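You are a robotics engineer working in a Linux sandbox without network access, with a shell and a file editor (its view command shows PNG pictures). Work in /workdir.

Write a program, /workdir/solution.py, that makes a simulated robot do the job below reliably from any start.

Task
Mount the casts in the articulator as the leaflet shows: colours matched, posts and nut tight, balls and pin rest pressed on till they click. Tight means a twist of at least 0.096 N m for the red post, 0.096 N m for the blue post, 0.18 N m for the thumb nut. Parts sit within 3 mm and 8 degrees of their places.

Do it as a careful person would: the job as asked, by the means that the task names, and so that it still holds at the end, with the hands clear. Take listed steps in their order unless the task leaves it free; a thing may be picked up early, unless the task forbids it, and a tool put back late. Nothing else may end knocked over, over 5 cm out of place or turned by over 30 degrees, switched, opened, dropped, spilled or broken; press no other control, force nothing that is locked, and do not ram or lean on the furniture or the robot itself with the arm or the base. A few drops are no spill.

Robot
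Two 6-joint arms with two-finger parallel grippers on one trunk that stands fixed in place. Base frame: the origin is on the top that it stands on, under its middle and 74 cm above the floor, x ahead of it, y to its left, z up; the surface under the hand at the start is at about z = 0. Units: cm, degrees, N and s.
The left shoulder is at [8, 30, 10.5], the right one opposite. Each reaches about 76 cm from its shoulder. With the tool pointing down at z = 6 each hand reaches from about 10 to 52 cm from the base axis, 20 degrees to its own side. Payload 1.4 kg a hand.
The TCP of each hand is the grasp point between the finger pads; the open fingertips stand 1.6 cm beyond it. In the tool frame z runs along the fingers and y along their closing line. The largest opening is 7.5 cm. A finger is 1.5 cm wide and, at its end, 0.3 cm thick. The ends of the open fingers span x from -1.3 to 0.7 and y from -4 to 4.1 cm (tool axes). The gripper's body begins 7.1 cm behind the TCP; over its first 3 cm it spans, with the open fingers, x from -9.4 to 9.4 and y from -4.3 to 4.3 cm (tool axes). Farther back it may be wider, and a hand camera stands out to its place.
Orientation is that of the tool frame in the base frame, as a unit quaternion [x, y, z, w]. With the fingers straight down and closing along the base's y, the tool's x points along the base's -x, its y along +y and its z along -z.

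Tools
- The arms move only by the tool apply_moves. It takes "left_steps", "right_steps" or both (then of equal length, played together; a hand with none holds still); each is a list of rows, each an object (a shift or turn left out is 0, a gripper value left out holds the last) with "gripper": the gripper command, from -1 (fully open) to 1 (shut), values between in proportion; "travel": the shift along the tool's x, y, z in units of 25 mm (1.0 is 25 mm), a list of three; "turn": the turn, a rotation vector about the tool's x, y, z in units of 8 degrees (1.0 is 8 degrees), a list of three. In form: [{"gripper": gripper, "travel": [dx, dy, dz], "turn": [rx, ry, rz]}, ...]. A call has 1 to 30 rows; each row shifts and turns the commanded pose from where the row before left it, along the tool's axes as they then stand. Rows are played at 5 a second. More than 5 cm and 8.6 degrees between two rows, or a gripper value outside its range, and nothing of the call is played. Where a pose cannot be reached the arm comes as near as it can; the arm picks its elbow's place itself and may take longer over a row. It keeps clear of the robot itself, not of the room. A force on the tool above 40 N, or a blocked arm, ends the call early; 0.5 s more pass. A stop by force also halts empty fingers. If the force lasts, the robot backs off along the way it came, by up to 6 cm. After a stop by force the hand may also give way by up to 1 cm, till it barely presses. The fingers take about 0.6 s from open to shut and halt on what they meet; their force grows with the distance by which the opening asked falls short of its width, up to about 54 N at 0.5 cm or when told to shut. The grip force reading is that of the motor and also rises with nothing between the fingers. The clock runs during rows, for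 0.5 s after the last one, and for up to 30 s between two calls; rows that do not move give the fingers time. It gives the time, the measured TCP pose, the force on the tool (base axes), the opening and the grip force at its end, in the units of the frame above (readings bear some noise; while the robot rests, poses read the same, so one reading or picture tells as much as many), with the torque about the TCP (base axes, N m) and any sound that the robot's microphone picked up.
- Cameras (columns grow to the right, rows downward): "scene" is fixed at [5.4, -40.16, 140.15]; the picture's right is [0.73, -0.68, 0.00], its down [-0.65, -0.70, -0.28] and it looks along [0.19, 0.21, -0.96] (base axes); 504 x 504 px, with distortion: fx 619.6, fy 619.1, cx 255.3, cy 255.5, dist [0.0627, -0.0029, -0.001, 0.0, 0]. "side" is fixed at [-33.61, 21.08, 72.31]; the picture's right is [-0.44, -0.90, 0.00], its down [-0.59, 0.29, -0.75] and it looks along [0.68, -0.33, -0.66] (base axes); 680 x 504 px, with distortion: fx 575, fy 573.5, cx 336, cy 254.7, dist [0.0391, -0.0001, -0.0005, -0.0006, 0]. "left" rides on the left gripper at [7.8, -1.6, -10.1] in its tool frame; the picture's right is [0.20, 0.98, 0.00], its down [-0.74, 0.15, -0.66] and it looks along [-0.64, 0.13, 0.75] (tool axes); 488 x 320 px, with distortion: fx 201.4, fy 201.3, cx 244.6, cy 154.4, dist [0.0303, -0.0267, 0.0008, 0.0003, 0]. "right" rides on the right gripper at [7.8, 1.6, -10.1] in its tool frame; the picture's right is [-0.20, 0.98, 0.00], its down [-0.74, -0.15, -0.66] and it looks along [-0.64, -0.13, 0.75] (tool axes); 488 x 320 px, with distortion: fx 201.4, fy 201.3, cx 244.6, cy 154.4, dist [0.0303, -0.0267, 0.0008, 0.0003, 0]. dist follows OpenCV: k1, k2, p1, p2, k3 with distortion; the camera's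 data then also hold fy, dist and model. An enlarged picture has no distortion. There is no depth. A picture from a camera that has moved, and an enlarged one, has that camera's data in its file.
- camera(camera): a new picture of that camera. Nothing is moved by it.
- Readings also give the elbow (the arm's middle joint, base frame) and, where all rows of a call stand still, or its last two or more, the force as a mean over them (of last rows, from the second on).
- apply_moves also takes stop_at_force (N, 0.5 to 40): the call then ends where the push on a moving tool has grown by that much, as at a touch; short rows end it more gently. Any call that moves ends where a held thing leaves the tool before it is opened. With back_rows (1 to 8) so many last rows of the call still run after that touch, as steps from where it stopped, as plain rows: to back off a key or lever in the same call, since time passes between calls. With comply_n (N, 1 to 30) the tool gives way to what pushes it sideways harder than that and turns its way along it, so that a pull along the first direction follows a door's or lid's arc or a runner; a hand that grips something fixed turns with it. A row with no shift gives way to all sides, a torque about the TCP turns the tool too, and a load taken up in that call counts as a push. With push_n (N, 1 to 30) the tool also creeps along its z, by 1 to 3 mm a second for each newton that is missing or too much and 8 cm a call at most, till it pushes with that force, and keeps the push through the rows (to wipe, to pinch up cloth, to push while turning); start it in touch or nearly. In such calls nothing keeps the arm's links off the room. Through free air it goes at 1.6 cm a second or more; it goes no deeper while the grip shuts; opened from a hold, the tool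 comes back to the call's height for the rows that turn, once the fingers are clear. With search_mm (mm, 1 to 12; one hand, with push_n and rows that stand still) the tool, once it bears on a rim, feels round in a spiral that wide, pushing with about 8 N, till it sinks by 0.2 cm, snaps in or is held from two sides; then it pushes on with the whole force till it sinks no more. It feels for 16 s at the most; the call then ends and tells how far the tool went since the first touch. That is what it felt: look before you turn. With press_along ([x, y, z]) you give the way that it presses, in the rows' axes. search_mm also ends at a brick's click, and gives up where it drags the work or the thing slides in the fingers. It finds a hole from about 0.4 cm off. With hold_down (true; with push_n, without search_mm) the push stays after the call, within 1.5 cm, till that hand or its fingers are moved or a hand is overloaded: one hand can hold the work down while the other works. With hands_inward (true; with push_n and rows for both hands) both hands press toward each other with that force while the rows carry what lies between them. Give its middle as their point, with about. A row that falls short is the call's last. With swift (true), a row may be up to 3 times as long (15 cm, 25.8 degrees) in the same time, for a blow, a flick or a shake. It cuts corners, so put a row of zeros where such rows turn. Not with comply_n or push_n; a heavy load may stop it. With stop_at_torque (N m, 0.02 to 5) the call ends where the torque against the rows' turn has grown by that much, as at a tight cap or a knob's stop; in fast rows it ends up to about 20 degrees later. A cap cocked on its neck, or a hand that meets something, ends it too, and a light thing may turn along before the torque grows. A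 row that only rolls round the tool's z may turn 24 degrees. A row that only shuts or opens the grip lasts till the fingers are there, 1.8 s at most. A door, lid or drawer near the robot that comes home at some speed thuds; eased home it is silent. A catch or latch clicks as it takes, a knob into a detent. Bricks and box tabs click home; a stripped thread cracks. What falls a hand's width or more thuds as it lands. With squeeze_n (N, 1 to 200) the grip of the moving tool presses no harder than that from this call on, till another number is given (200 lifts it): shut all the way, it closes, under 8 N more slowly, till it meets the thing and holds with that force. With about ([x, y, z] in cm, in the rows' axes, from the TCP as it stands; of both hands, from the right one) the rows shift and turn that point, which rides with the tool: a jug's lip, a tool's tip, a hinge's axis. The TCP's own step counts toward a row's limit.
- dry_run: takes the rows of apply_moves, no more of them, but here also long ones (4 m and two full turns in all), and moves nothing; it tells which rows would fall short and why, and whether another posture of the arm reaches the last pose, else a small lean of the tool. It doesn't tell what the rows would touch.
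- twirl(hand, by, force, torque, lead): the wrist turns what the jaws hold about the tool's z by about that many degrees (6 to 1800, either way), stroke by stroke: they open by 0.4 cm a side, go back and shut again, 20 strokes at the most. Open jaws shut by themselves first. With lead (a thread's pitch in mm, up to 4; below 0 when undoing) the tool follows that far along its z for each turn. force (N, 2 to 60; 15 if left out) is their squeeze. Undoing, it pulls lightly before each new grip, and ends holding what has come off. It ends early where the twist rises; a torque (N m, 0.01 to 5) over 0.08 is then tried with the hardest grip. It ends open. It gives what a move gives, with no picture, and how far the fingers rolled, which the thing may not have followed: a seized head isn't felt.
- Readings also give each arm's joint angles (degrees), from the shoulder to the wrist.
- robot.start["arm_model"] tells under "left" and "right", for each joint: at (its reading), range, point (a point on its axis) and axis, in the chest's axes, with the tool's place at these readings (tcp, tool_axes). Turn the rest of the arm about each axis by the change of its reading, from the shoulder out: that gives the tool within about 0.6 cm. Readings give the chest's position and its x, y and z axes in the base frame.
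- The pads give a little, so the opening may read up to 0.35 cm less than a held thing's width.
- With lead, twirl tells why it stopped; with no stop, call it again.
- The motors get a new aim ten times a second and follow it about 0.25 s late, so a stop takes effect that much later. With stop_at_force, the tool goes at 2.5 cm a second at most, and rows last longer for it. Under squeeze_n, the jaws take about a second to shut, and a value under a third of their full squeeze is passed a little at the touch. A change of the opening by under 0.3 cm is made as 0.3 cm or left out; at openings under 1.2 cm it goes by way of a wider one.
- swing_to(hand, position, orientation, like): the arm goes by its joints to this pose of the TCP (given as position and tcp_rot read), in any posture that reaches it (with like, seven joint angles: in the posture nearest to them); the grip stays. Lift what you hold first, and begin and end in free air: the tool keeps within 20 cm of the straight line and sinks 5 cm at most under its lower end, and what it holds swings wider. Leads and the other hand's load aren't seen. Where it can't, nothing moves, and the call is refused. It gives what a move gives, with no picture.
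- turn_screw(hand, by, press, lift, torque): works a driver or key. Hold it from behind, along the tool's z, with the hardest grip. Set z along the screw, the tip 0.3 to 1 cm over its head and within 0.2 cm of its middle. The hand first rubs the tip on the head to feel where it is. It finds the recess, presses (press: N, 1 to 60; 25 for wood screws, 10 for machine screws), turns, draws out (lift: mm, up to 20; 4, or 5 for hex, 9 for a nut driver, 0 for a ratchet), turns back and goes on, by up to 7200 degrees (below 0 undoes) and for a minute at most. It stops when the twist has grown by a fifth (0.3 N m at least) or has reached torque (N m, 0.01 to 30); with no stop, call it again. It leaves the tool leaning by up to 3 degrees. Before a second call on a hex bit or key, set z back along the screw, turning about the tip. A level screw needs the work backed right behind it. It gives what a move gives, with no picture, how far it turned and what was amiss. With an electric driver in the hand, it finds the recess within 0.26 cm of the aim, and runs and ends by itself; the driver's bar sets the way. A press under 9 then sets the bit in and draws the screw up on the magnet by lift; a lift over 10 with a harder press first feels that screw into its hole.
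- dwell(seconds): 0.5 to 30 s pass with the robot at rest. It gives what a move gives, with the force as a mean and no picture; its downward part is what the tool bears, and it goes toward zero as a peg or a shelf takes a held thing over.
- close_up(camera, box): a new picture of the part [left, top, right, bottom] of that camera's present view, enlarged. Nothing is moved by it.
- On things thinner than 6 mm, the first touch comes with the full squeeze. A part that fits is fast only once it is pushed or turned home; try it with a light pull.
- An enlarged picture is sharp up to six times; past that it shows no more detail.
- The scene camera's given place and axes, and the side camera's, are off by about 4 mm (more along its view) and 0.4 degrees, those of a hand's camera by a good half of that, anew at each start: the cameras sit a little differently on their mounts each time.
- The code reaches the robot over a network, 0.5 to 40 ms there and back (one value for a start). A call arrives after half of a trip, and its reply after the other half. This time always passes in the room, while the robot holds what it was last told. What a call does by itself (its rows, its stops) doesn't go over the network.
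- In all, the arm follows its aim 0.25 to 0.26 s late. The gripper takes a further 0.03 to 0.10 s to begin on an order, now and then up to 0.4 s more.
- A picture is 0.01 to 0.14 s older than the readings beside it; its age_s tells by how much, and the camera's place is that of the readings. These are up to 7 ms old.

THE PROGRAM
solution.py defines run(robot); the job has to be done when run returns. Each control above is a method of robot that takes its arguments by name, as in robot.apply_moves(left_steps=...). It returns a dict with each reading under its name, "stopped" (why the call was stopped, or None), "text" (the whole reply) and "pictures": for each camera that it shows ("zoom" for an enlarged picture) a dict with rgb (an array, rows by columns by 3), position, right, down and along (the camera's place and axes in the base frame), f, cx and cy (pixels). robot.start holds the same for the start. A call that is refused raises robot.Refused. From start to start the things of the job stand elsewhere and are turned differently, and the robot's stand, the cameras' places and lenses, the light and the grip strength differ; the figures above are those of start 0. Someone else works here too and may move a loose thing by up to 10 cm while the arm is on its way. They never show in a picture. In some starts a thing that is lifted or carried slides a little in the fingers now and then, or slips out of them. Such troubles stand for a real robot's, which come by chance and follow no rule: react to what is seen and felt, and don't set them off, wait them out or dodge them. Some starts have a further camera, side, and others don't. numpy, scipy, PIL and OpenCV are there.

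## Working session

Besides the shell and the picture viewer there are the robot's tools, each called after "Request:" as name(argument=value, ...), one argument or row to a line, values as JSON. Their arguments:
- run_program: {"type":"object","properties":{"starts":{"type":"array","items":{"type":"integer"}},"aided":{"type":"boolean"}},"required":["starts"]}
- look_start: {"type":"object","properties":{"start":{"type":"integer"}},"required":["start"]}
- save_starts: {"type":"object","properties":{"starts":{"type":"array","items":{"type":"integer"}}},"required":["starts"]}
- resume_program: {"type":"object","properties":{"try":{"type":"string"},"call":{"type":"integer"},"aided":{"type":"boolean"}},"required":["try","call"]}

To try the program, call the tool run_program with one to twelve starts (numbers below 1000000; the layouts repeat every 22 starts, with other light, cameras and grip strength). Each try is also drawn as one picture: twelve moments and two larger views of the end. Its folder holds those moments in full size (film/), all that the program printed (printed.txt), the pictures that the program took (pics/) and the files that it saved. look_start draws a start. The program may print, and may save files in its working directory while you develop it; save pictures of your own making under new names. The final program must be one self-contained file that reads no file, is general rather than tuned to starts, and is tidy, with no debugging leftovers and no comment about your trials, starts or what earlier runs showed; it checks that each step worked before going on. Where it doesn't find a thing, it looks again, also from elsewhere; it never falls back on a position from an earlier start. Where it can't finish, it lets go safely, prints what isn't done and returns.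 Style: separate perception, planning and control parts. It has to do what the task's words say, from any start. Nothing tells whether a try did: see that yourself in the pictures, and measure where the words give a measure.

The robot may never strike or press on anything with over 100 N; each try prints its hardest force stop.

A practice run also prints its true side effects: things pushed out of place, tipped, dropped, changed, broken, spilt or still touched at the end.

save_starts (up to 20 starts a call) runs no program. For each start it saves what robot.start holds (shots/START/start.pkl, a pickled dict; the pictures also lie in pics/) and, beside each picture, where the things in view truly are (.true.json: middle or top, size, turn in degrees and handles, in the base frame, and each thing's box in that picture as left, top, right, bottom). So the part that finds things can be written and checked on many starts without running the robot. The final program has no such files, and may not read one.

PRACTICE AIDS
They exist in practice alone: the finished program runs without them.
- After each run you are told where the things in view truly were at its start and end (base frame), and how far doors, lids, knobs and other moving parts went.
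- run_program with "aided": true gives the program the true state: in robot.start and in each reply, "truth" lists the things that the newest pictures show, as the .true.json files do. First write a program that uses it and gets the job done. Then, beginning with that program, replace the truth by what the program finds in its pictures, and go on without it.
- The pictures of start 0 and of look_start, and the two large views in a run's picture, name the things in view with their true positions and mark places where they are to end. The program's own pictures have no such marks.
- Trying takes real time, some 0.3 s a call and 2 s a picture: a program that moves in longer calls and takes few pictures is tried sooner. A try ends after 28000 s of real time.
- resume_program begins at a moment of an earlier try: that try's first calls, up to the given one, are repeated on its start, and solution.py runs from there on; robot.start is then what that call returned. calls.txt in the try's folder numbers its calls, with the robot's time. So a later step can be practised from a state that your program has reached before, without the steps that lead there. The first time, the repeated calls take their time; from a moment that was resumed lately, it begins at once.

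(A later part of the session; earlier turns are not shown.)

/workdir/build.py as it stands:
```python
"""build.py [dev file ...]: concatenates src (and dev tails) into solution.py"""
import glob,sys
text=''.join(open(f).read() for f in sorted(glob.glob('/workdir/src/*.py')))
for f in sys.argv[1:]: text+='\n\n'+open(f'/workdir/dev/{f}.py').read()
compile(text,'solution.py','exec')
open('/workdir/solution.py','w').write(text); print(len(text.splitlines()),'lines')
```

Request:
run_program(
  starts=[23,14,109,124,116,122,151,105,118,155,104,148],
  aided=true,
)

```text
start 23: the program ran to its end; ended at 50 s after 60 calls; force stops 0; side effects: none; picture: runs/044_start23/film.png
truly, at the start (base frame, cm): articulator base middle [32.7, -0.8, 1.4], turned 96.0 degrees; cross beam middle [28.2, 21.1, 0.5], turned -78.0 degrees; green mounting plate middle [17.2, -18.0, 0.8], turned -128.0 degrees; lower cast middle [38.6, -48.4, 1.9], turned 138.0 degrees; wax bite middle [50.6, -42.9, 0.5], turned 151.0 degrees; upper cast middle [44.1, -28.0, 2.2], turned -92.0 degrees; orange mounting plate middle [33.4, -38.1, 1.5], turned -140.0 degrees; upper arm middle [46.5, 21.9, 0.8], turned -41.0 degrees; incisal pin middle [15.8, 11.7, 7.0], turned -108.0 degrees; red post middle [19.1, 21.5, 5.2], turned -108.0 degrees; red hinge ball middle [36.5, -22.6, 0.9], turned -3.0 degrees; blue post middle [17.4, 16.5, 5.2], turned -108.0 degrees; blue hinge ball middle [22.1, 42.6, 0.9], turned 128.0 degrees; pin rest middle [45.5, 7.5, 0.6], turned -103.0 degrees; thumb nut middle [41.1, -20.3, 0.8], turned -77.0 degrees; leaflet middle [58.4, -11.0, 13.3], turned -90.0 degrees
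truly, at the end (base frame, cm): articulator base middle [32.7, -0.8, 1.4], turned 96.0 degrees; cross beam middle [28.2, 21.1, 0.5], turned -78.0 degrees; green mounting plate middle [17.2, -18.0, 0.8], turned -128.0 degrees; lower cast middle [38.6, -48.4, 1.9], turned 138.0 degrees; wax bite middle [50.6, -42.9, 0.5], turned 151.0 degrees; upper cast middle [44.1, -28.0, 2.2], turned -92.0 degrees; orange mounting plate middle [33.4, -38.1, 1.5], turned -140.0 degrees; upper arm middle [46.5, 21.9, 0.8], turned -41.0 degrees; incisal pin middle [15.8, 11.7, 7.0], turned -108.0 degrees; red post middle [19.1, 21.5, 5.2], turned -108.0 degrees; red hinge ball middle [36.5, -22.6, 0.9], turned -3.0 degrees; blue post middle [17.4, 16.5, 5.2], turned -108.0 degrees; blue hinge ball middle [22.1, 42.6, 0.9], turned 128.0 degrees; pin rest middle [45.5, 7.5, 0.6], turned -103.0 degrees; thumb nut middle [41.1, -20.3, 0.8], turned -77.0 degrees; parts board middle [17.4, 16.5, 2.1], turned -108.0 degrees

start 14: the program ran to its end; ended at 48 s after 57 calls; force stops 0; side effects: none; picture: runs/044_start14/film.png
truly, at the start (base frame, cm): articulator base middle [29.4, 17.4, 1.4], turned -141.0 degrees; cross beam middle [50.1, 25.9, 0.5], turned -129.0 degrees; green mounting plate middle [11.9, 11.5, 0.8], turned 90.0 degrees; lower cast middle [10.1, -9.0, 1.9], turned 133.0 degrees; wax bite middle [23.2, -21.0, 0.5], turned -22.0 degrees; upper cast middle [34.5, -6.6, 2.2], turned -131.0 degrees; orange mounting plate middle [24.6, 1.3, 1.5], turned -49.0 degrees; upper arm middle [55.9, 15.6, 0.8], turned -45.0 degrees; incisal pin middle [41.4, 27.4, 7.0], turned -120.0 degrees; red post middle [46.6, 36.3, 5.2], turned -120.0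 degrees; red hinge ball middle [15.9, -5.7, 0.9], turned 105.0 degrees; blue post middle [44.0, 31.8, 5.2], turned -120.0 degrees; blue hinge ball middle [43.3, 41.6, 0.9], turned -110.0 degrees; pin rest middle [63.0, 29.4, 0.6], turned -107.0 degrees; thumb nut middle [37.2, 0.8, 0.8], turned -120.0 degrees; parts board middle [44.0, 31.8, 2.1], turned -120.0 degrees
truly, at the end (base frame, cm): articulator base middle [29.4, 17.4, 1.4], turned -141.0 degrees; cross beam middle [50.1, 25.9, 0.5], turned -129.0 degrees; green mounting plate middle [11.9, 11.5, 0.8], turned 90.0 degrees; lower cast middle [10.1, -9.0, 1.9], turned 133.0 degrees; wax bite middle [23.2, -21.0, 0.5], turned -22.0 degrees; upper cast middle [34.5, -6.6, 2.2], turned -131.0 degrees; orange mounting plate middle [24.6, 1.3, 1.5], turned -49.0 degrees; upper arm middle [55.9, 15.6, 0.8], turned -45.0 degrees; incisal pin middle [41.4, 27.4, 7.0], turned -120.0 degrees; red post middle [46.6, 36.3, 5.2], turned -120.0 degrees; red hinge ball middle [15.9, -5.7, 0.9], turned 105.0 degrees; blue post middle [44.0, 31.8, 5.2], turned -120.0 degrees; blue hinge ball middle [43.3, 41.6, 0.9], turned -110.0 degrees; pin rest middle [63.0, 29.4, 0.6], turned -107.0 degrees; thumb nut middle [37.2, 0.8, 0.8], turned -120.0 degrees; putty base tub middle [21.9, -44.5, 3.8], turned -125.0 degrees

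start 109: the program ran to its end; ended at 54 s after 63 calls; force stops 0; side effects: none; picture: runs/044_start109/film.png
truly, at the start (base frame, cm): articulator base middle [36.8, 7.0, 1.4], turned 20.0 degrees; cross beam middle [45.4, 25.9, 0.5], turned -151.0 degrees; green mounting plate middle [21.7, 25.9, 0.8], turned -91.0 degrees; lower cast middle [15.9, 9.3, 1.9], turned 108.0 degrees; wax bite middle [17.3, -30.3, 0.5], turned -56.0 degrees; upper cast middle [19.0, -5.4, 2.2], turned -141.0 degrees; orange mounting plate middle [28.8, -11.1, 1.5], turned 113.0 degrees; upper arm middle [65.8, 22.2, 0.8], turned 44.0 degrees; incisal pin middle [34.7, 33.8, 7.0], turned -154.0 degrees; red post middle [43.9, 38.2, 5.2], turned -154.0 degrees; red hinge ball middle [12.6, -18.4, 0.9], turned -66.0 degrees; blue post middle [39.3, 35.9, 5.2], turned -154.0 degrees; blue hinge ball middle [61.8, 36.4, 0.9], turned -153.0 degrees; pin rest middle [67.9, 39.7, 0.6], turned 153.0 degrees; thumb nut middle [14.4, -12.8, 0.8], turned -3.0 degrees; putty base tub middle [21.9, -44.5, 3.8], turned -125.0 degrees
truly, at the end (base frame, cm): articulator base middle [36.8, 7.0, 1.4], turned 20.0 degrees; cross beam middle [45.4, 25.9, 0.5], turned -151.0 degrees; green mounting plate middle [21.7, 25.9, 0.8], turned -91.0 degrees; lower cast middle [15.9, 9.3, 1.9], turned 108.0 degrees; wax bite middle [17.3, -30.3, 0.5], turned -56.0 degrees; upper cast middle [19.0, -5.4, 2.2], turned -141.0 degrees; orange mounting plate middle [28.8, -11.1, 1.5], turned 113.0 degrees; upper arm middle [65.8, 22.2, 0.8], turned 44.0 degrees; incisal pin middle [34.7, 33.8, 7.0], turned -154.0 degrees; red post middle [43.9, 38.2, 5.2], turned -154.0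 degrees; red hinge ball middle [12.6, -18.4, 0.9], turned -66.0 degrees; blue post middle [39.3, 35.9, 5.2], turned -154.0 degrees; blue hinge ball middle [61.8, 36.4, 0.9], turned -153.0 degrees; pin rest middle [67.9, 39.7, 0.6], turned 153.0 degrees; thumb nut middle [14.4, -12.8, 0.8], turned -3.0 degrees; putty base tub middle [21.9, -44.5, 3.8], turned -125.0 degrees

start 124: the program ran to its end; ended at 58 s after 58 calls; force stops 0; side effects: none; picture: runs/044_start124/film.png
truly, at the start (base frame, cm): articulator base middle [29.4, 17.4, 1.4], turned -141.0 degrees; cross beam middle [50.1, 25.9, 0.5], turned -129.0 degrees; green mounting plate middle [11.9, 11.5, 0.8], turned 90.0 degrees; lower cast middle [10.1, -9.0, 1.9], turned 133.0 degrees; wax bite middle [23.2, -21.0, 0.5], turned -22.0 degrees; upper cast middle [34.5, -6.6, 2.2], turned -131.0 degrees; orange mounting plate middle [24.6, 1.3, 1.5], turned -49.0 degrees; upper arm middle [55.9, 15.6, 0.8], turned -45.0 degrees; incisal pin middle [41.4, 27.4, 7.0], turned -120.0 degrees; red post middle [46.6, 36.3, 5.2], turned -120.0 degrees; red hinge ball middle [15.9, -5.7, 0.9], turned 105.0 degrees; blue post middle [44.0, 31.8, 5.2], turned -120.0 degrees; blue hinge ball middle [43.3, 41.6, 0.9], turned -110.0 degrees; pin rest middle [63.0, 29.4, 0.6], turned -107.0 degrees; thumb nut middle [37.2, 0.8, 0.8], turned -120.0 degrees; parts board middle [44.0, 31.8, 2.1], turned -120.0 degrees
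truly, at the end (base frame, cm): articulator base middle [29.4, 17.4, 1.4], turned -141.0 degrees; cross beam middle [50.1, 25.9, 0.5], turned -129.0 degrees; green mounting plate middle [11.9, 11.5, 0.8], turned 90.0 degrees; lower cast middle [10.1, -9.0, 1.9], turned 133.0 degrees; wax bite middle [23.2, -21.0, 0.5], turned -22.0 degrees; upper cast middle [34.5, -6.6, 2.2], turned -131.0 degrees; orange mounting plate middle [24.6, 1.3, 1.5], turned -49.0 degrees; upper arm middle [55.9, 15.6, 0.8], turned -45.0 degrees; incisal pin middle [41.4, 27.4, 7.0], turned -120.0 degrees; red post middle [46.6, 36.3, 5.2], turned -120.0 degrees; red hinge ball middle [15.9, -5.7, 0.9], turned 105.0 degrees; blue post middle [44.0, 31.8, 5.2], turned -120.0 degrees; blue hinge ball middle [43.3, 41.6, 0.9], turned -110.0 degrees; pin rest middle [63.0, 29.4, 0.6], turned -107.0 degrees; thumb nut middle [37.2, 0.8, 0.8], turned -120.0 degrees; putty base tub middle [21.9, -44.5, 3.8], turned -125.0 degrees

start 116: the program ran to its end; ended at 37 s after 51 calls; force stops 0; side effects: none; picture: runs/044_start116/film.png
truly, at the start (base frame, cm): articulator base middle [34.2, 21.6, 1.4], turned -139.0 degrees; cross beam middle [47.7, 32.8, 0.5], turned -128.0 degrees; green mounting plate middle [23.6, 34.1, 0.8], turned 101.0 degrees; lower cast middle [15.2, 15.4, 1.9], turned -138.0 degrees; wax bite middle [12.0, -13.6, 0.5], turned -119.0 degrees; upper cast middle [24.0, 12.3, 2.2], turned 69.0 degrees; orange mounting plate middle [23.7, -8.2, 1.5], turned 23.0 degrees; upper arm middle [61.2, 46.0, 0.8], turned -60.0 degrees; incisal pin middle [39.9, 34.3, 7.0], turned -135.0 degrees; red post middle [47.2, 41.5, 5.2], turned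 -135.0 degrees; red hinge ball middle [37.7, 7.1, 0.9], turned -96.0 degrees; blue post middle [43.5, 37.8, 5.2], turned -135.0 degrees; blue hinge ball middle [47.7, 18.0, 0.9], turned 66.0 degrees; pin rest middle [28.9, 45.7, 0.6], turned -169.0 degrees; thumb nut middle [12.2, -2.7, 0.8], turned -90.0 degrees; putty base tub middle [21.9, -37.5, 3.8], turned -125.0 degrees
truly, at the end (base frame, cm): articulator base middle [34.2, 21.6, 1.4], turned -139.0 degrees; cross beam middle [47.7, 32.8, 0.5], turned -128.0 degrees; green mounting plate middle [23.6, 34.1, 0.8], turned 101.0 degrees; lower cast middle [15.2, 15.4, 1.9], turned -138.0 degrees; wax bite middle [12.0, -13.6, 0.5], turned -119.0 degrees; upper cast middle [24.0, 12.3, 2.2], turned 69.0 degrees; orange mounting plate middle [23.7, -8.2, 1.5], turned 23.0 degrees; upper arm middle [61.2, 46.0, 0.8], turned -60.0 degrees; incisal pin middle [39.9, 34.3, 7.0], turned -135.0 degrees; red post middle [47.2, 41.5, 5.2], turned -135.0 degrees; red hinge ball middle [37.7, 7.1, 0.9], turned -96.0 degrees; blue post middle [43.5, 37.8, 5.2], turned -135.0 degrees; blue hinge ball middle [47.7, 18.0, 0.9], turned 66.0 degrees; pin rest middle [28.9, 45.7, 0.6], turned -169.0 degrees; thumb nut middle [12.2, -2.7, 0.8], turned -90.0 degrees; putty base tub middle [21.9, -37.5, 3.8], turned -125.0 degrees

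start 122: the program ran to its end; ended at 53 s after 56 calls; force stops 0; side effects: none; picture: runs/044_start122/film.png
truly, at the start (base frame, cm): articulator base middle [30.5, 7.8, 1.4], turned -96.0 degrees; cross beam middle [34.9, 27.8, 0.5], turned -86.0 degrees; green mounting plate middle [24.7, -8.4, 0.8], turned 9.0 degrees; lower cast middle [40.5, -35.8, 1.9], turned -60.0 degrees; wax bite middle [37.6, -16.2, 0.5], turned -155.0 degrees; upper cast middle [43.7, -6.2, 2.2], turned 97.0 degrees; orange mounting plate middle [10.9, -4.0, 1.5], turned -86.0 degrees; upper arm middle [46.4, 30.5, 0.8], turned 179.0 degrees; incisal pin middle [22.3, 27.2, 7.0], turned -95.0 degrees; red post middle [23.2, 37.4, 5.2], turned -95.0 degrees; red hinge ball middle [35.3, -7.3, 0.9], turned -155.0 degrees; blue post middle [22.8, 32.2, 5.2], turned -95.0 degrees; blue hinge ball middle [9.0, 10.9, 0.9], turned 26.0 degrees; pin rest middle [41.1, 47.6, 0.6], turned 31.0 degrees; thumb nut middle [29.1, -21.2, 0.8], turned -109.0 degrees; parts board middle [22.8, 32.2, 2.1], turned -95.0 degrees
truly, at the end (base frame, cm): articulator base middle [30.5, 7.8, 1.4], turned -96.0 degrees; cross beam middle [34.9, 27.8, 0.5], turned -86.0 degrees; green mounting plate middle [24.7, -8.4, 0.8], turned 9.0 degrees; lower cast middle [40.5, -35.8, 1.9], turned -60.0 degrees; wax bite middle [37.6, -16.2, 0.5], turned -155.0 degrees; upper cast middle [43.7, -6.2, 2.2], turned 97.0 degrees; orange mounting plate middle [10.9, -4.0, 1.5], turned -86.0 degrees; upper arm middle [46.4, 30.5, 0.8], turned 179.0 degrees; incisal pin middle [22.3, 27.2, 7.0], turned -95.0 degrees; red post middle [23.2, 37.4, 5.2], turned -95.0 degrees; red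 hinge ball middle [35.3, -7.3, 0.9], turned -155.0 degrees; blue post middle [22.8, 32.2, 5.2], turned -95.0 degrees; blue hinge ball middle [9.0, 10.9, 0.9], turned 26.0 degrees; pin rest middle [41.1, 47.6, 0.6], turned 31.0 degrees; thumb nut middle [29.1, -21.2, 0.8], turned -109.0 degrees; parts board middle [22.8, 32.2, 2.1], turned -95.0 degrees

start 151: the program ran to its end; ended at 50 s after 61 calls; force stops 0; side effects: none; picture: runs/044_start151/film.png
truly, at the start (base frame, cm): articulator base middle [16.0, 7.1, 1.4], turned -73.0 degrees; cross beam middle [33.3, 28.5, 0.5], turned -96.0 degrees; green mounting plate middle [31.8, -2.6, 0.8], turned 44.0 degrees; lower cast middle [39.3, 10.4, 1.9], turned -138.0 degrees; wax bite middle [48.8, -25.4, 0.5], turned -59.0 degrees; upper cast middle [36.3, -12.2, 2.2], turned 102.0 degrees; orange mounting plate middle [36.8, -35.4, 1.5], turned 160.0 degrees; upper arm middle [43.5, 25.6, 0.8], turned 0.0 degrees; red post middle [23.3, 37.6, 5.2], turned -88.0 degrees; red hinge ball middle [17.5, -13.9, 0.9], turned -21.0 degrees; blue post middle [23.4, 32.4, 5.2], turned -88.0 degrees; blue hinge ball middle [45.9, 39.0, 0.9], turned 55.0 degrees; pin rest middle [44.9, 46.6, 0.6], turned 62.0 degrees; thumb nut middle [45.1, -3.9, 0.8], turned 40.0 degrees; parts board middle [23.4, 32.4, 2.1], turned -88.0 degrees; putty base tub middle [62.0, -41.0, 3.8], turned -80.0 degrees
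truly, at the end (base frame, cm): articulator base middle [16.0, 7.1, 1.4], turned -73.0 degrees; cross beam middle [33.3, 28.5, 0.5], turned -96.0 degrees; green mounting plate middle [31.8, -2.6, 0.8], turned 44.0 degrees; lower cast middle [39.3, 10.4, 1.9], turned -138.0 degrees; wax bite middle [48.8, -25.4, 0.5], turned -59.0 degrees; upper cast middle [36.3, -12.2, 2.2], turned 102.0 degrees; orange mounting plate middle [36.8, -35.4, 1.5], turned 160.0 degrees; upper arm middle [43.5, 25.6, 0.8], turned 0.0 degrees; incisal pin middle [23.5, 27.3, 7.0], turned -88.0 degrees; red post middle [23.3, 37.6, 5.2], turned -88.0 degrees; red hinge ball middle [17.5, -13.9, 0.9], turned -21.0 degrees; blue post middle [23.4, 32.4, 5.2], turned -88.0 degrees; blue hinge ball middle [45.9, 39.0, 0.9], turned 55.0 degrees; pin rest middle [44.9, 46.6, 0.6], turned 62.0 degrees; thumb nut middle [45.1, -3.9, 0.8], turned 40.0 degrees; parts board middle [23.4, 32.4, 2.1], turned -88.0 degrees

start 105: the program ran to its end; ended at 127 s after 124 calls; force stops 0; side effects: none; picture: runs/044_start105/film.png
truly, at the start (base frame, cm): articulator base middle [32.6, 17.6, 1.4], turned -78.0 degrees; cross beam middle [31.6, 41.1, 0.5], turned -87.0 degrees; green mounting plate middle [22.3, 1.1, 0.8], turned 71.0 degrees; lower cast middle [10.6, -0.8, 1.9], turned -104.0 degrees; wax bite middle [23.8, -26.9, 0.5], turned -133.0 degrees; upper cast middle [44.1, -28.5, 2.2], turned -70.0 degrees; orange mounting plate middle [37.8, 1.2, 1.5], turned -92.0 degrees; upper arm middle [43.9, 40.7, 0.8], turned -6.0 degrees; incisal pin middle [23.0, 32.1, 7.0], turned -104.0 degrees; red post middle [25.5, 42.0, 5.2], turned -104.0 degrees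; red hinge ball middle [32.1, -6.9, 0.9], turned 163.0 degrees; blue post middle [24.3, 37.0, 5.2], turned -104.0 degrees; blue hinge ball middle [44.1, 55.3, 0.9], turned 127.0 degrees; pin rest middle [18.3, 25.5, 0.6], turned 111.0 degrees; thumb nut middle [16.7, 10.4, 0.8], turned -158.0 degrees; parts board middle [24.3, 37.0, 2.1], turned -104.0 degrees
truly, at the end (base frame, cm): articulator base middle [32.6, 17.6, 1.4], turned -78.0 degrees; cross beam middle [31.6, 41.1, 0.5], turned -87.0 degrees; green mounting plate middle [22.3, 1.1, 0.8], turned 71.0 degrees; lower cast middle [10.6, -0.8, 1.9], turned -104.0 degrees; wax bite middle [23.8, -26.9, 0.5], turned -133.0 degrees; upper cast middle [44.1, -28.5, 2.2], turned -70.0 degrees; orange mounting plate middle [37.8, 1.2, 1.5], turned -92.0 degrees; upper arm middle [43.9, 40.7, 0.8], turned -6.0 degrees; incisal pin middle [23.0, 32.1, 7.0], turned -104.0 degrees; red post middle [25.5, 42.0, 5.2], turned -104.0 degrees; red hinge ball middle [32.1, -6.9, 0.9], turned 163.0 degrees; blue post middle [24.3, 37.0, 5.2], turned -104.0 degrees; blue hinge ball middle [44.1, 55.3, 0.9], turned 127.0 degrees; pin rest middle [18.3, 25.5, 0.6], turned 111.0 degrees; thumb nut middle [16.7, 10.4, 0.8], turned -158.0 degrees; parts board middle [24.3, 37.0, 2.1], turned -104.0 degrees

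start 118: the program ran to its end; ended at 54 s after 66 calls; force stops 0; side effects: none; picture: runs/044_start118/film.png
truly, at the start (base frame, cm): articulator base middle [34.6, 8.6, 1.4], turned 111.0 degrees; cross beam middle [47.2, 25.7, 0.5], turned -136.0 degrees; green mounting plate middle [24.9, 32.0, 0.8], turned 95.0 degrees; lower cast middle [12.5, 14.1, 1.9], turned 1.0 degrees; wax bite middle [9.9, -14.6, 0.5], turned 59.0 degrees; upper cast middle [18.5, -3.7, 2.2], turned -142.0 degrees; orange mounting plate middle [21.9, -12.0, 1.5], turned -29.0 degrees; upper arm middle [57.9, 19.1, 0.8], turned -44.0 degrees; incisal pin middle [41.3, 29.5, 7.0], turned -132.0 degrees; red post middle [48.3, 37.0, 5.2], turned -132.0 degrees; red hinge ball middle [11.8, 1.2, 0.9], turned -7.0 degrees; blue post middle [44.7, 33.2, 5.2], turned -132.0 degrees; blue hinge ball middle [42.1, 48.5, 0.9], turned -123.0 degrees; pin rest middle [66.9, 34.3, 0.6], turned -71.0 degrees; thumb nut middle [26.8, -29.3, 0.8], turned 141.0 degrees; parts board middle [44.7, 33.2, 2.1], turned -132.0 degrees
truly, at the end (base frame, cm): articulator base middle [34.6, 8.6, 1.4], turned 111.0 degrees; cross beam middle [47.2, 25.7, 0.5], turned -136.0 degrees; green mounting plate middle [24.9, 32.0, 0.8], turned 95.0 degrees; lower cast middle [12.5, 14.1, 1.9], turned 1.0 degrees; wax bite middle [9.9, -14.6, 0.5], turned 59.0 degrees; upper cast middle [18.5, -3.7, 2.2], turned -142.0 degrees; orange mounting plate middle [21.9, -12.0, 1.5], turned -29.0 degrees; upper arm middle [57.9, 19.1, 0.8], turned -44.0 degrees; incisal pin middle [41.3, 29.5, 7.0], turned -132.0 degrees; red post middle [48.3, 37.0, 5.2], turned -132.0 degrees;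 red hinge ball middle [11.8, 1.2, 0.9], turned -7.0 degrees; blue post middle [44.7, 33.2, 5.2], turned -132.0 degrees; blue hinge ball middle [42.1, 48.5, 0.9], turned -123.0 degrees; pin rest middle [66.9, 34.3, 0.6], turned -71.0 degrees; thumb nut middle [26.8, -29.3, 0.8], turned 141.0 degrees; putty base tub middle [21.9, -44.5, 3.8], turned -125.0 degrees

start 155: the program ran to its end; ended at 63 s after 64 calls; force stops 0; side effects: none; picture: runs/044_start155/film.png
truly, at the start (base frame, cm): articulator base middle [32.7, -0.8, 1.4], turned 96.0 degrees; cross beam middle [28.2, 21.1, 0.5], turned -78.0 degrees; green mounting plate middle [17.2, -18.0, 0.8], turned -128.0 degrees; lower cast middle [38.6, -48.4, 1.9], turned 138.0 degrees; wax bite middle [50.6, -42.9, 0.5], turned 151.0 degrees; upper cast middle [44.1, -28.0, 2.2], turned -92.0 degrees; orange mounting plate middle [33.4, -38.1, 1.5], turned -140.0 degrees; upper arm middle [46.5, 21.9, 0.8], turned -41.0 degrees; incisal pin middle [15.8, 11.7, 7.0], turned -108.0 degrees; red post middle [19.1, 21.5, 5.2], turned -108.0 degrees; red hinge ball middle [36.5, -22.6, 0.9], turned -3.0 degrees; blue post middle [17.4, 16.5, 5.2], turned -108.0 degrees; blue hinge ball middle [22.1, 42.6, 0.9], turned 128.0 degrees; pin rest middle [45.5, 7.5, 0.6], turned -103.0 degrees; thumb nut middle [41.1, -20.3, 0.8], turned -77.0 degrees; leaflet middle [58.4, -11.0, 13.3], turned -90.0 degrees
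truly, at the end (base frame, cm): articulator base middle [32.7, -0.8, 1.4], turned 96.0 degrees; cross beam middle [28.2, 21.1, 0.5], turned -78.0 degrees; green mounting plate middle [17.2, -18.0, 0.8], turned -128.0 degrees; lower cast middle [38.6, -48.4, 1.9], turned 138.0 degrees; wax bite middle [50.6, -42.9, 0.5], turned 151.0 degrees; upper cast middle [44.1, -28.0, 2.2], turned -92.0 degrees; orange mounting plate middle [33.4, -38.1, 1.5], turned -140.0 degrees; upper arm middle [46.5, 21.9, 0.8], turned -41.0 degrees; incisal pin middle [15.8, 11.7, 7.0], turned -108.0 degrees; red post middle [19.1, 21.5, 5.2], turned -108.0 degrees; red hinge ball middle [36.5, -22.6, 0.9], turned -3.0 degrees; blue post middle [17.4, 16.5, 5.2], turned -108.0 degrees; blue hinge ball middle [22.1, 42.6, 0.9], turned 128.0 degrees; pin rest middle [45.5, 7.5, 0.6], turned -103.0 degrees; thumb nut middle [41.1, -20.3, 0.8], turned -77.0 degrees; parts board middle [17.4, 16.5, 2.1], turned -108.0 degrees

start 104: the program ran to its end; ended at 60 s after 68 calls; force stops 0; side effects: none; picture: runs/044_start104/film.png
truly, at the start (base frame, cm): articulator base middle [19.6, -3.1, 1.4], turned 102.0 degrees; cross beam middle [31.6, 15.5, 0.5], turned -85.0 degrees; green mounting plate middle [21.0, -18.6, 0.8], turned 132.0 degrees; lower cast middle [20.6, -29.6, 1.9], turned -117.0 degrees; wax bite middle [29.7, -41.5, 0.5], turned 132.0 degrees; upper cast middle [40.8, -10.6, 2.2], turned -45.0 degrees; orange mounting plate middle [41.9, -21.2, 1.5], turned 17.0 degrees; upper arm middle [44.2, 20.0, 0.8], turned -110.0 degrees; incisal pin middle [23.9, 11.1, 7.0], turned -99.0 degrees; red post middle [25.6, 21.3, 5.2], turned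 -99.0 degrees; red hinge ball middle [33.8, -31.8, 0.9], turned 81.0 degrees; blue post middle [24.8, 16.1, 5.2], turned -99.0 degrees; blue hinge ball middle [39.2, 6.5, 0.9], turned -116.0 degrees; pin rest middle [36.3, 42.5, 0.6], turned -133.0 degrees; thumb nut middle [40.2, -44.1, 0.8], turned -70.0 degrees; parts board middle [24.8, 16.1, 2.1], turned -99.0 degrees
truly, at the end (base frame, cm): articulator base middle [19.6, -3.1, 1.4], turned 102.0 degrees; cross beam middle [31.6, 15.5, 0.5], turned -85.0 degrees; green mounting plate middle [21.0, -18.6, 0.8], turned 132.0 degrees; lower cast middle [20.6, -29.6, 1.9], turned -117.0 degrees; wax bite middle [29.7, -41.5, 0.5], turned 132.0 degrees; upper cast middle [40.8, -10.6, 2.2], turned -45.0 degrees; orange mounting plate middle [41.9, -21.2, 1.5], turned 17.0 degrees; upper arm middle [44.2, 20.0, 0.8], turned -110.0 degrees; incisal pin middle [23.9, 11.1, 7.0], turned -99.0 degrees; red post middle [25.6, 21.3, 5.2], turned -99.0 degrees; red hinge ball middle [33.8, -31.8, 0.9], turned 81.0 degrees; blue post middle [24.8, 16.1, 5.2], turned -99.0 degrees; blue hinge ball middle [39.2, 6.5, 0.9], turned -116.0 degrees; pin rest middle [36.3, 42.5, 0.6], turned -133.0 degrees; thumb nut middle [40.2, -44.1, 0.8], turned -70.0 degrees; parts board middle [24.8, 16.1, 2.1], turned -99.0 degrees

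start 148: the program ran to its end; ended at 62 s after 73 calls; force stops 0; side effects: none; picture: runs/044_start148/film.png
truly, at the start (base frame, cm): articulator base middle [19.6, -3.1, 1.4], turned 102.0 degrees; cross beam middle [31.6, 15.5, 0.5], turned -85.0 degrees; green mounting plate middle [21.0, -18.6, 0.8], turned 132.0 degrees; lower cast middle [20.6, -29.6, 1.9], turned -117.0 degrees; wax bite middle [29.7, -41.5, 0.5], turned 132.0 degrees; upper cast middle [40.8, -10.6, 2.2], turned -45.0 degrees; orange mounting plate middle [41.9, -21.2, 1.5], turned 17.0 degrees; upper arm middle [44.2, 20.0, 0.8], turned -110.0 degrees; incisal pin middle [23.9, 11.1, 7.0], turned -99.0 degrees; red post middle [25.6, 21.3, 5.2], turned -99.0 degrees; red hinge ball middle [33.8, -31.8, 0.9], turned 81.0 degrees; blue post middle [24.8, 16.1, 5.2], turned -99.0 degrees; blue hinge ball middle [39.2, 6.5, 0.9], turned -116.0 degrees; pin rest middle [36.3, 42.5, 0.6], turned -133.0 degrees; thumb nut middle [40.2, -44.1, 0.8], turned -70.0 degrees; parts board middle [24.8, 16.1, 2.1], turned -99.0 degrees
truly, at the end (base frame, cm): articulator base middle [19.6, -3.1, 1.4], turned 102.0 degrees; cross beam middle [31.6, 15.5, 0.5], turned -85.0 degrees; green mounting plate middle [21.0, -18.6, 0.8], turned 132.0 degrees; lower cast middle [20.6, -29.6, 1.9], turned -117.0 degrees; wax bite middle [29.7, -41.5, 0.5], turned 132.0 degrees; upper cast middle [40.8, -10.6, 2.2], turned -45.0 degrees; orange mounting plate middle [41.9, -21.2, 1.5], turned 17.0 degrees; upper arm middle [44.2, 20.0, 0.8], turned -110.0 degrees; incisal pin middle [23.9, 11.1, 7.0], turned -99.0 degrees; red post middle [25.6, 21.3, 5.2], turned -99.0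 degrees; red hinge ball middle [33.8, -31.8, 0.9], turned 81.0 degrees; blue post middle [24.8, 16.1, 5.2], turned -99.0 degrees; blue hinge ball middle [39.2, 6.5, 0.9], turned -116.0 degrees; pin rest middle [36.3, 42.5, 0.6], turned -133.0 degrees; thumb nut middle [40.2, -44.1, 0.8], turned -70.0 degrees; parts board middle [24.8, 16.1, 2.1], turned -99.0 degrees
```

```bash
cd /workdir; for d in runs/044_start*; do echo "== $d $(cat $d/printed.txt | cut -c1-100)"; grep "search\|FALSE\|MISSED\|TROUBLE\|look down" $d/log.txt | sed 's/array(\[\([^]]*\)\], dtype=float32)/\1/; s/np.float64(\(....\)[0-9]*)/\1/' | cut -c1-150 | tail -n +2 | head -14; done
```

```text
== runs/044_start104 
[15 0s]    search scene 16 lost ['pin rest', 'wax bite', 'wax box', 'putty tub']
[25 38s]    search scene 4 lost ['pin rest', 'wax box']
[29 38s]    search scene 2 lost ['pin rest', 'wax box']
[33 51s]    search scene 2 lost ['wax box']
== runs/044_start105 
[27 41s]    search scene 2 lost ['pin rest', 'wax box']
[33 41s]    search scene 2 lost ['pin rest', 'wax box']
[40 54s]    search scene 2 lost ['pin rest', 'wax box']
[47 63s]    search scene 2 lost ['pin rest', 'wax box']
[55 74s]    search scene 2 lost ['pin rest', 'wax box']
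[66 94s]    look down on [52. 24.  0.] left
[71 94s]    search left 2 lost ['pin rest', 'wax box']
[72 98s]    look down on [56. 24.  0.] left
[77 98s]    search left 2 lost ['pin rest', 'wax box']
[88 119s]    look down on [20. 32.  0.] right
[90 119s]    search right 2 lost ['wax box']
== runs/044_start109 
[13 0s]       confirm scene green plate MISSED off 1.5 score 0.82 ['best 0.72(0.4 , 0.82, 0.66)']
[17 0s]    search scene 16 lost ['green plate', 'putty tub']
[24 44s]       confirm scene green plate MISSED off 1.0 score 0.61 ['best 0.00']
[24 44s]    search scene 2 lost ['green plate']
[26 44s]       confirm scene green plate MISSED off 1.0 score 0.61 ['best 0.00']
[26 44s]    search scene 1 lost ['green plate']
[29 49s]    search scene 1 lost []
== runs/044_start116 
[22 35s]    search scene 0 lost []
== runs/044_start118 
[17 0s]       confirm scene green plate MISSED off 0.9 score 0.63 ['best 0.58(0.4 , 0.61, 0.53)']
[21 0s]    search scene 16 lost ['board', 'beam', 'green plate', 'upper arm']
[29 37s]    search scene 4 lost ['green plate']
[30 37s]    search scene 1 lost ['green plate']
[33 48s]    search scene 1 lost []
== runs/044_start122 
[17 0s]    search scene 16 lost ['board', 'wax box', 'putty tub']
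[25 44s]    search scene 3 lost []
== runs/044_start124 
[21 0s]    search scene 16 lost ['board', 'beam', 'upper arm', 'wax box']
[30 44s]    search scene 4 lost ['wax box']
== runs/044_start14 
[29 39s]    search scene 3 lost []
== runs/044_start148 
[26 34s]    search scene 3 lost ['pin rest', 'wax box']
[30 34s]    search scene 2 lost ['pin rest', 'wax box']
[35 46s]    search scene 2 lost ['pin rest', 'wax box']
[38 53s]    search scene 2 lost ['wax box']
== runs/044_start151 
[16 0s]       confirm scene orange plate MISSED off 2.2 score 0.75 ['best 0.73(0.  , 0.91, 0.81, 0.70)']
[21 0s]    search scene 16 lost ['beam', 'orange plate', 'upper arm', 'putty tub']
[29 42s]       confirm scene putty tub MISSED off 2.7 score 0.64 ['best 0.66(0.66, 0.65)']
[30 42s]    search scene 4 lost ['putty tub']
== runs/044_start155 
[17 0s]    search scene 16 lost ['upper cast', 'orange plate']
[24 43s]       confirm scene orange plate MISSED off 0.7 score 0.77 ['best 0.61(0.4 , 0.4 , 0.74, 0.54)']
[24 43s]    search scene 2 lost ['orange plate']
[26 43s]       confirm scene orange plate MISSED off 0.7 score 0.78 ['best 0.61(0.4 , 0.4 , 0.74, 0.54)']
[26 43s]    search scene 1 lost ['orange plate']
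[30 56s]    search scene 1 lost []
== runs/044_start23 
[30 38s]    search scene 5 lost []
```

```bash
cd /workdir && wc -l src/*.py && python3 build.py spy tr trf && wc -l solution.py
```

```text
   119 src/a_geometry.py
   198 src/b_shapes.py
   110 src/b_things.py
   210 src/c_belief.py
   208 src/c_vision.py
   152 src/c_weyes.py
   362 src/c_xfinder.py
    92 src/d_kinematics.py
   175 src/e_room.py
   465 src/f_planner.py
    45 src/f_steps.py
   189 src/g_arm.py
   534 src/h_skills.py
   137 src/i_job.py
  2996 total
3189 lines
3189 solution.py
```

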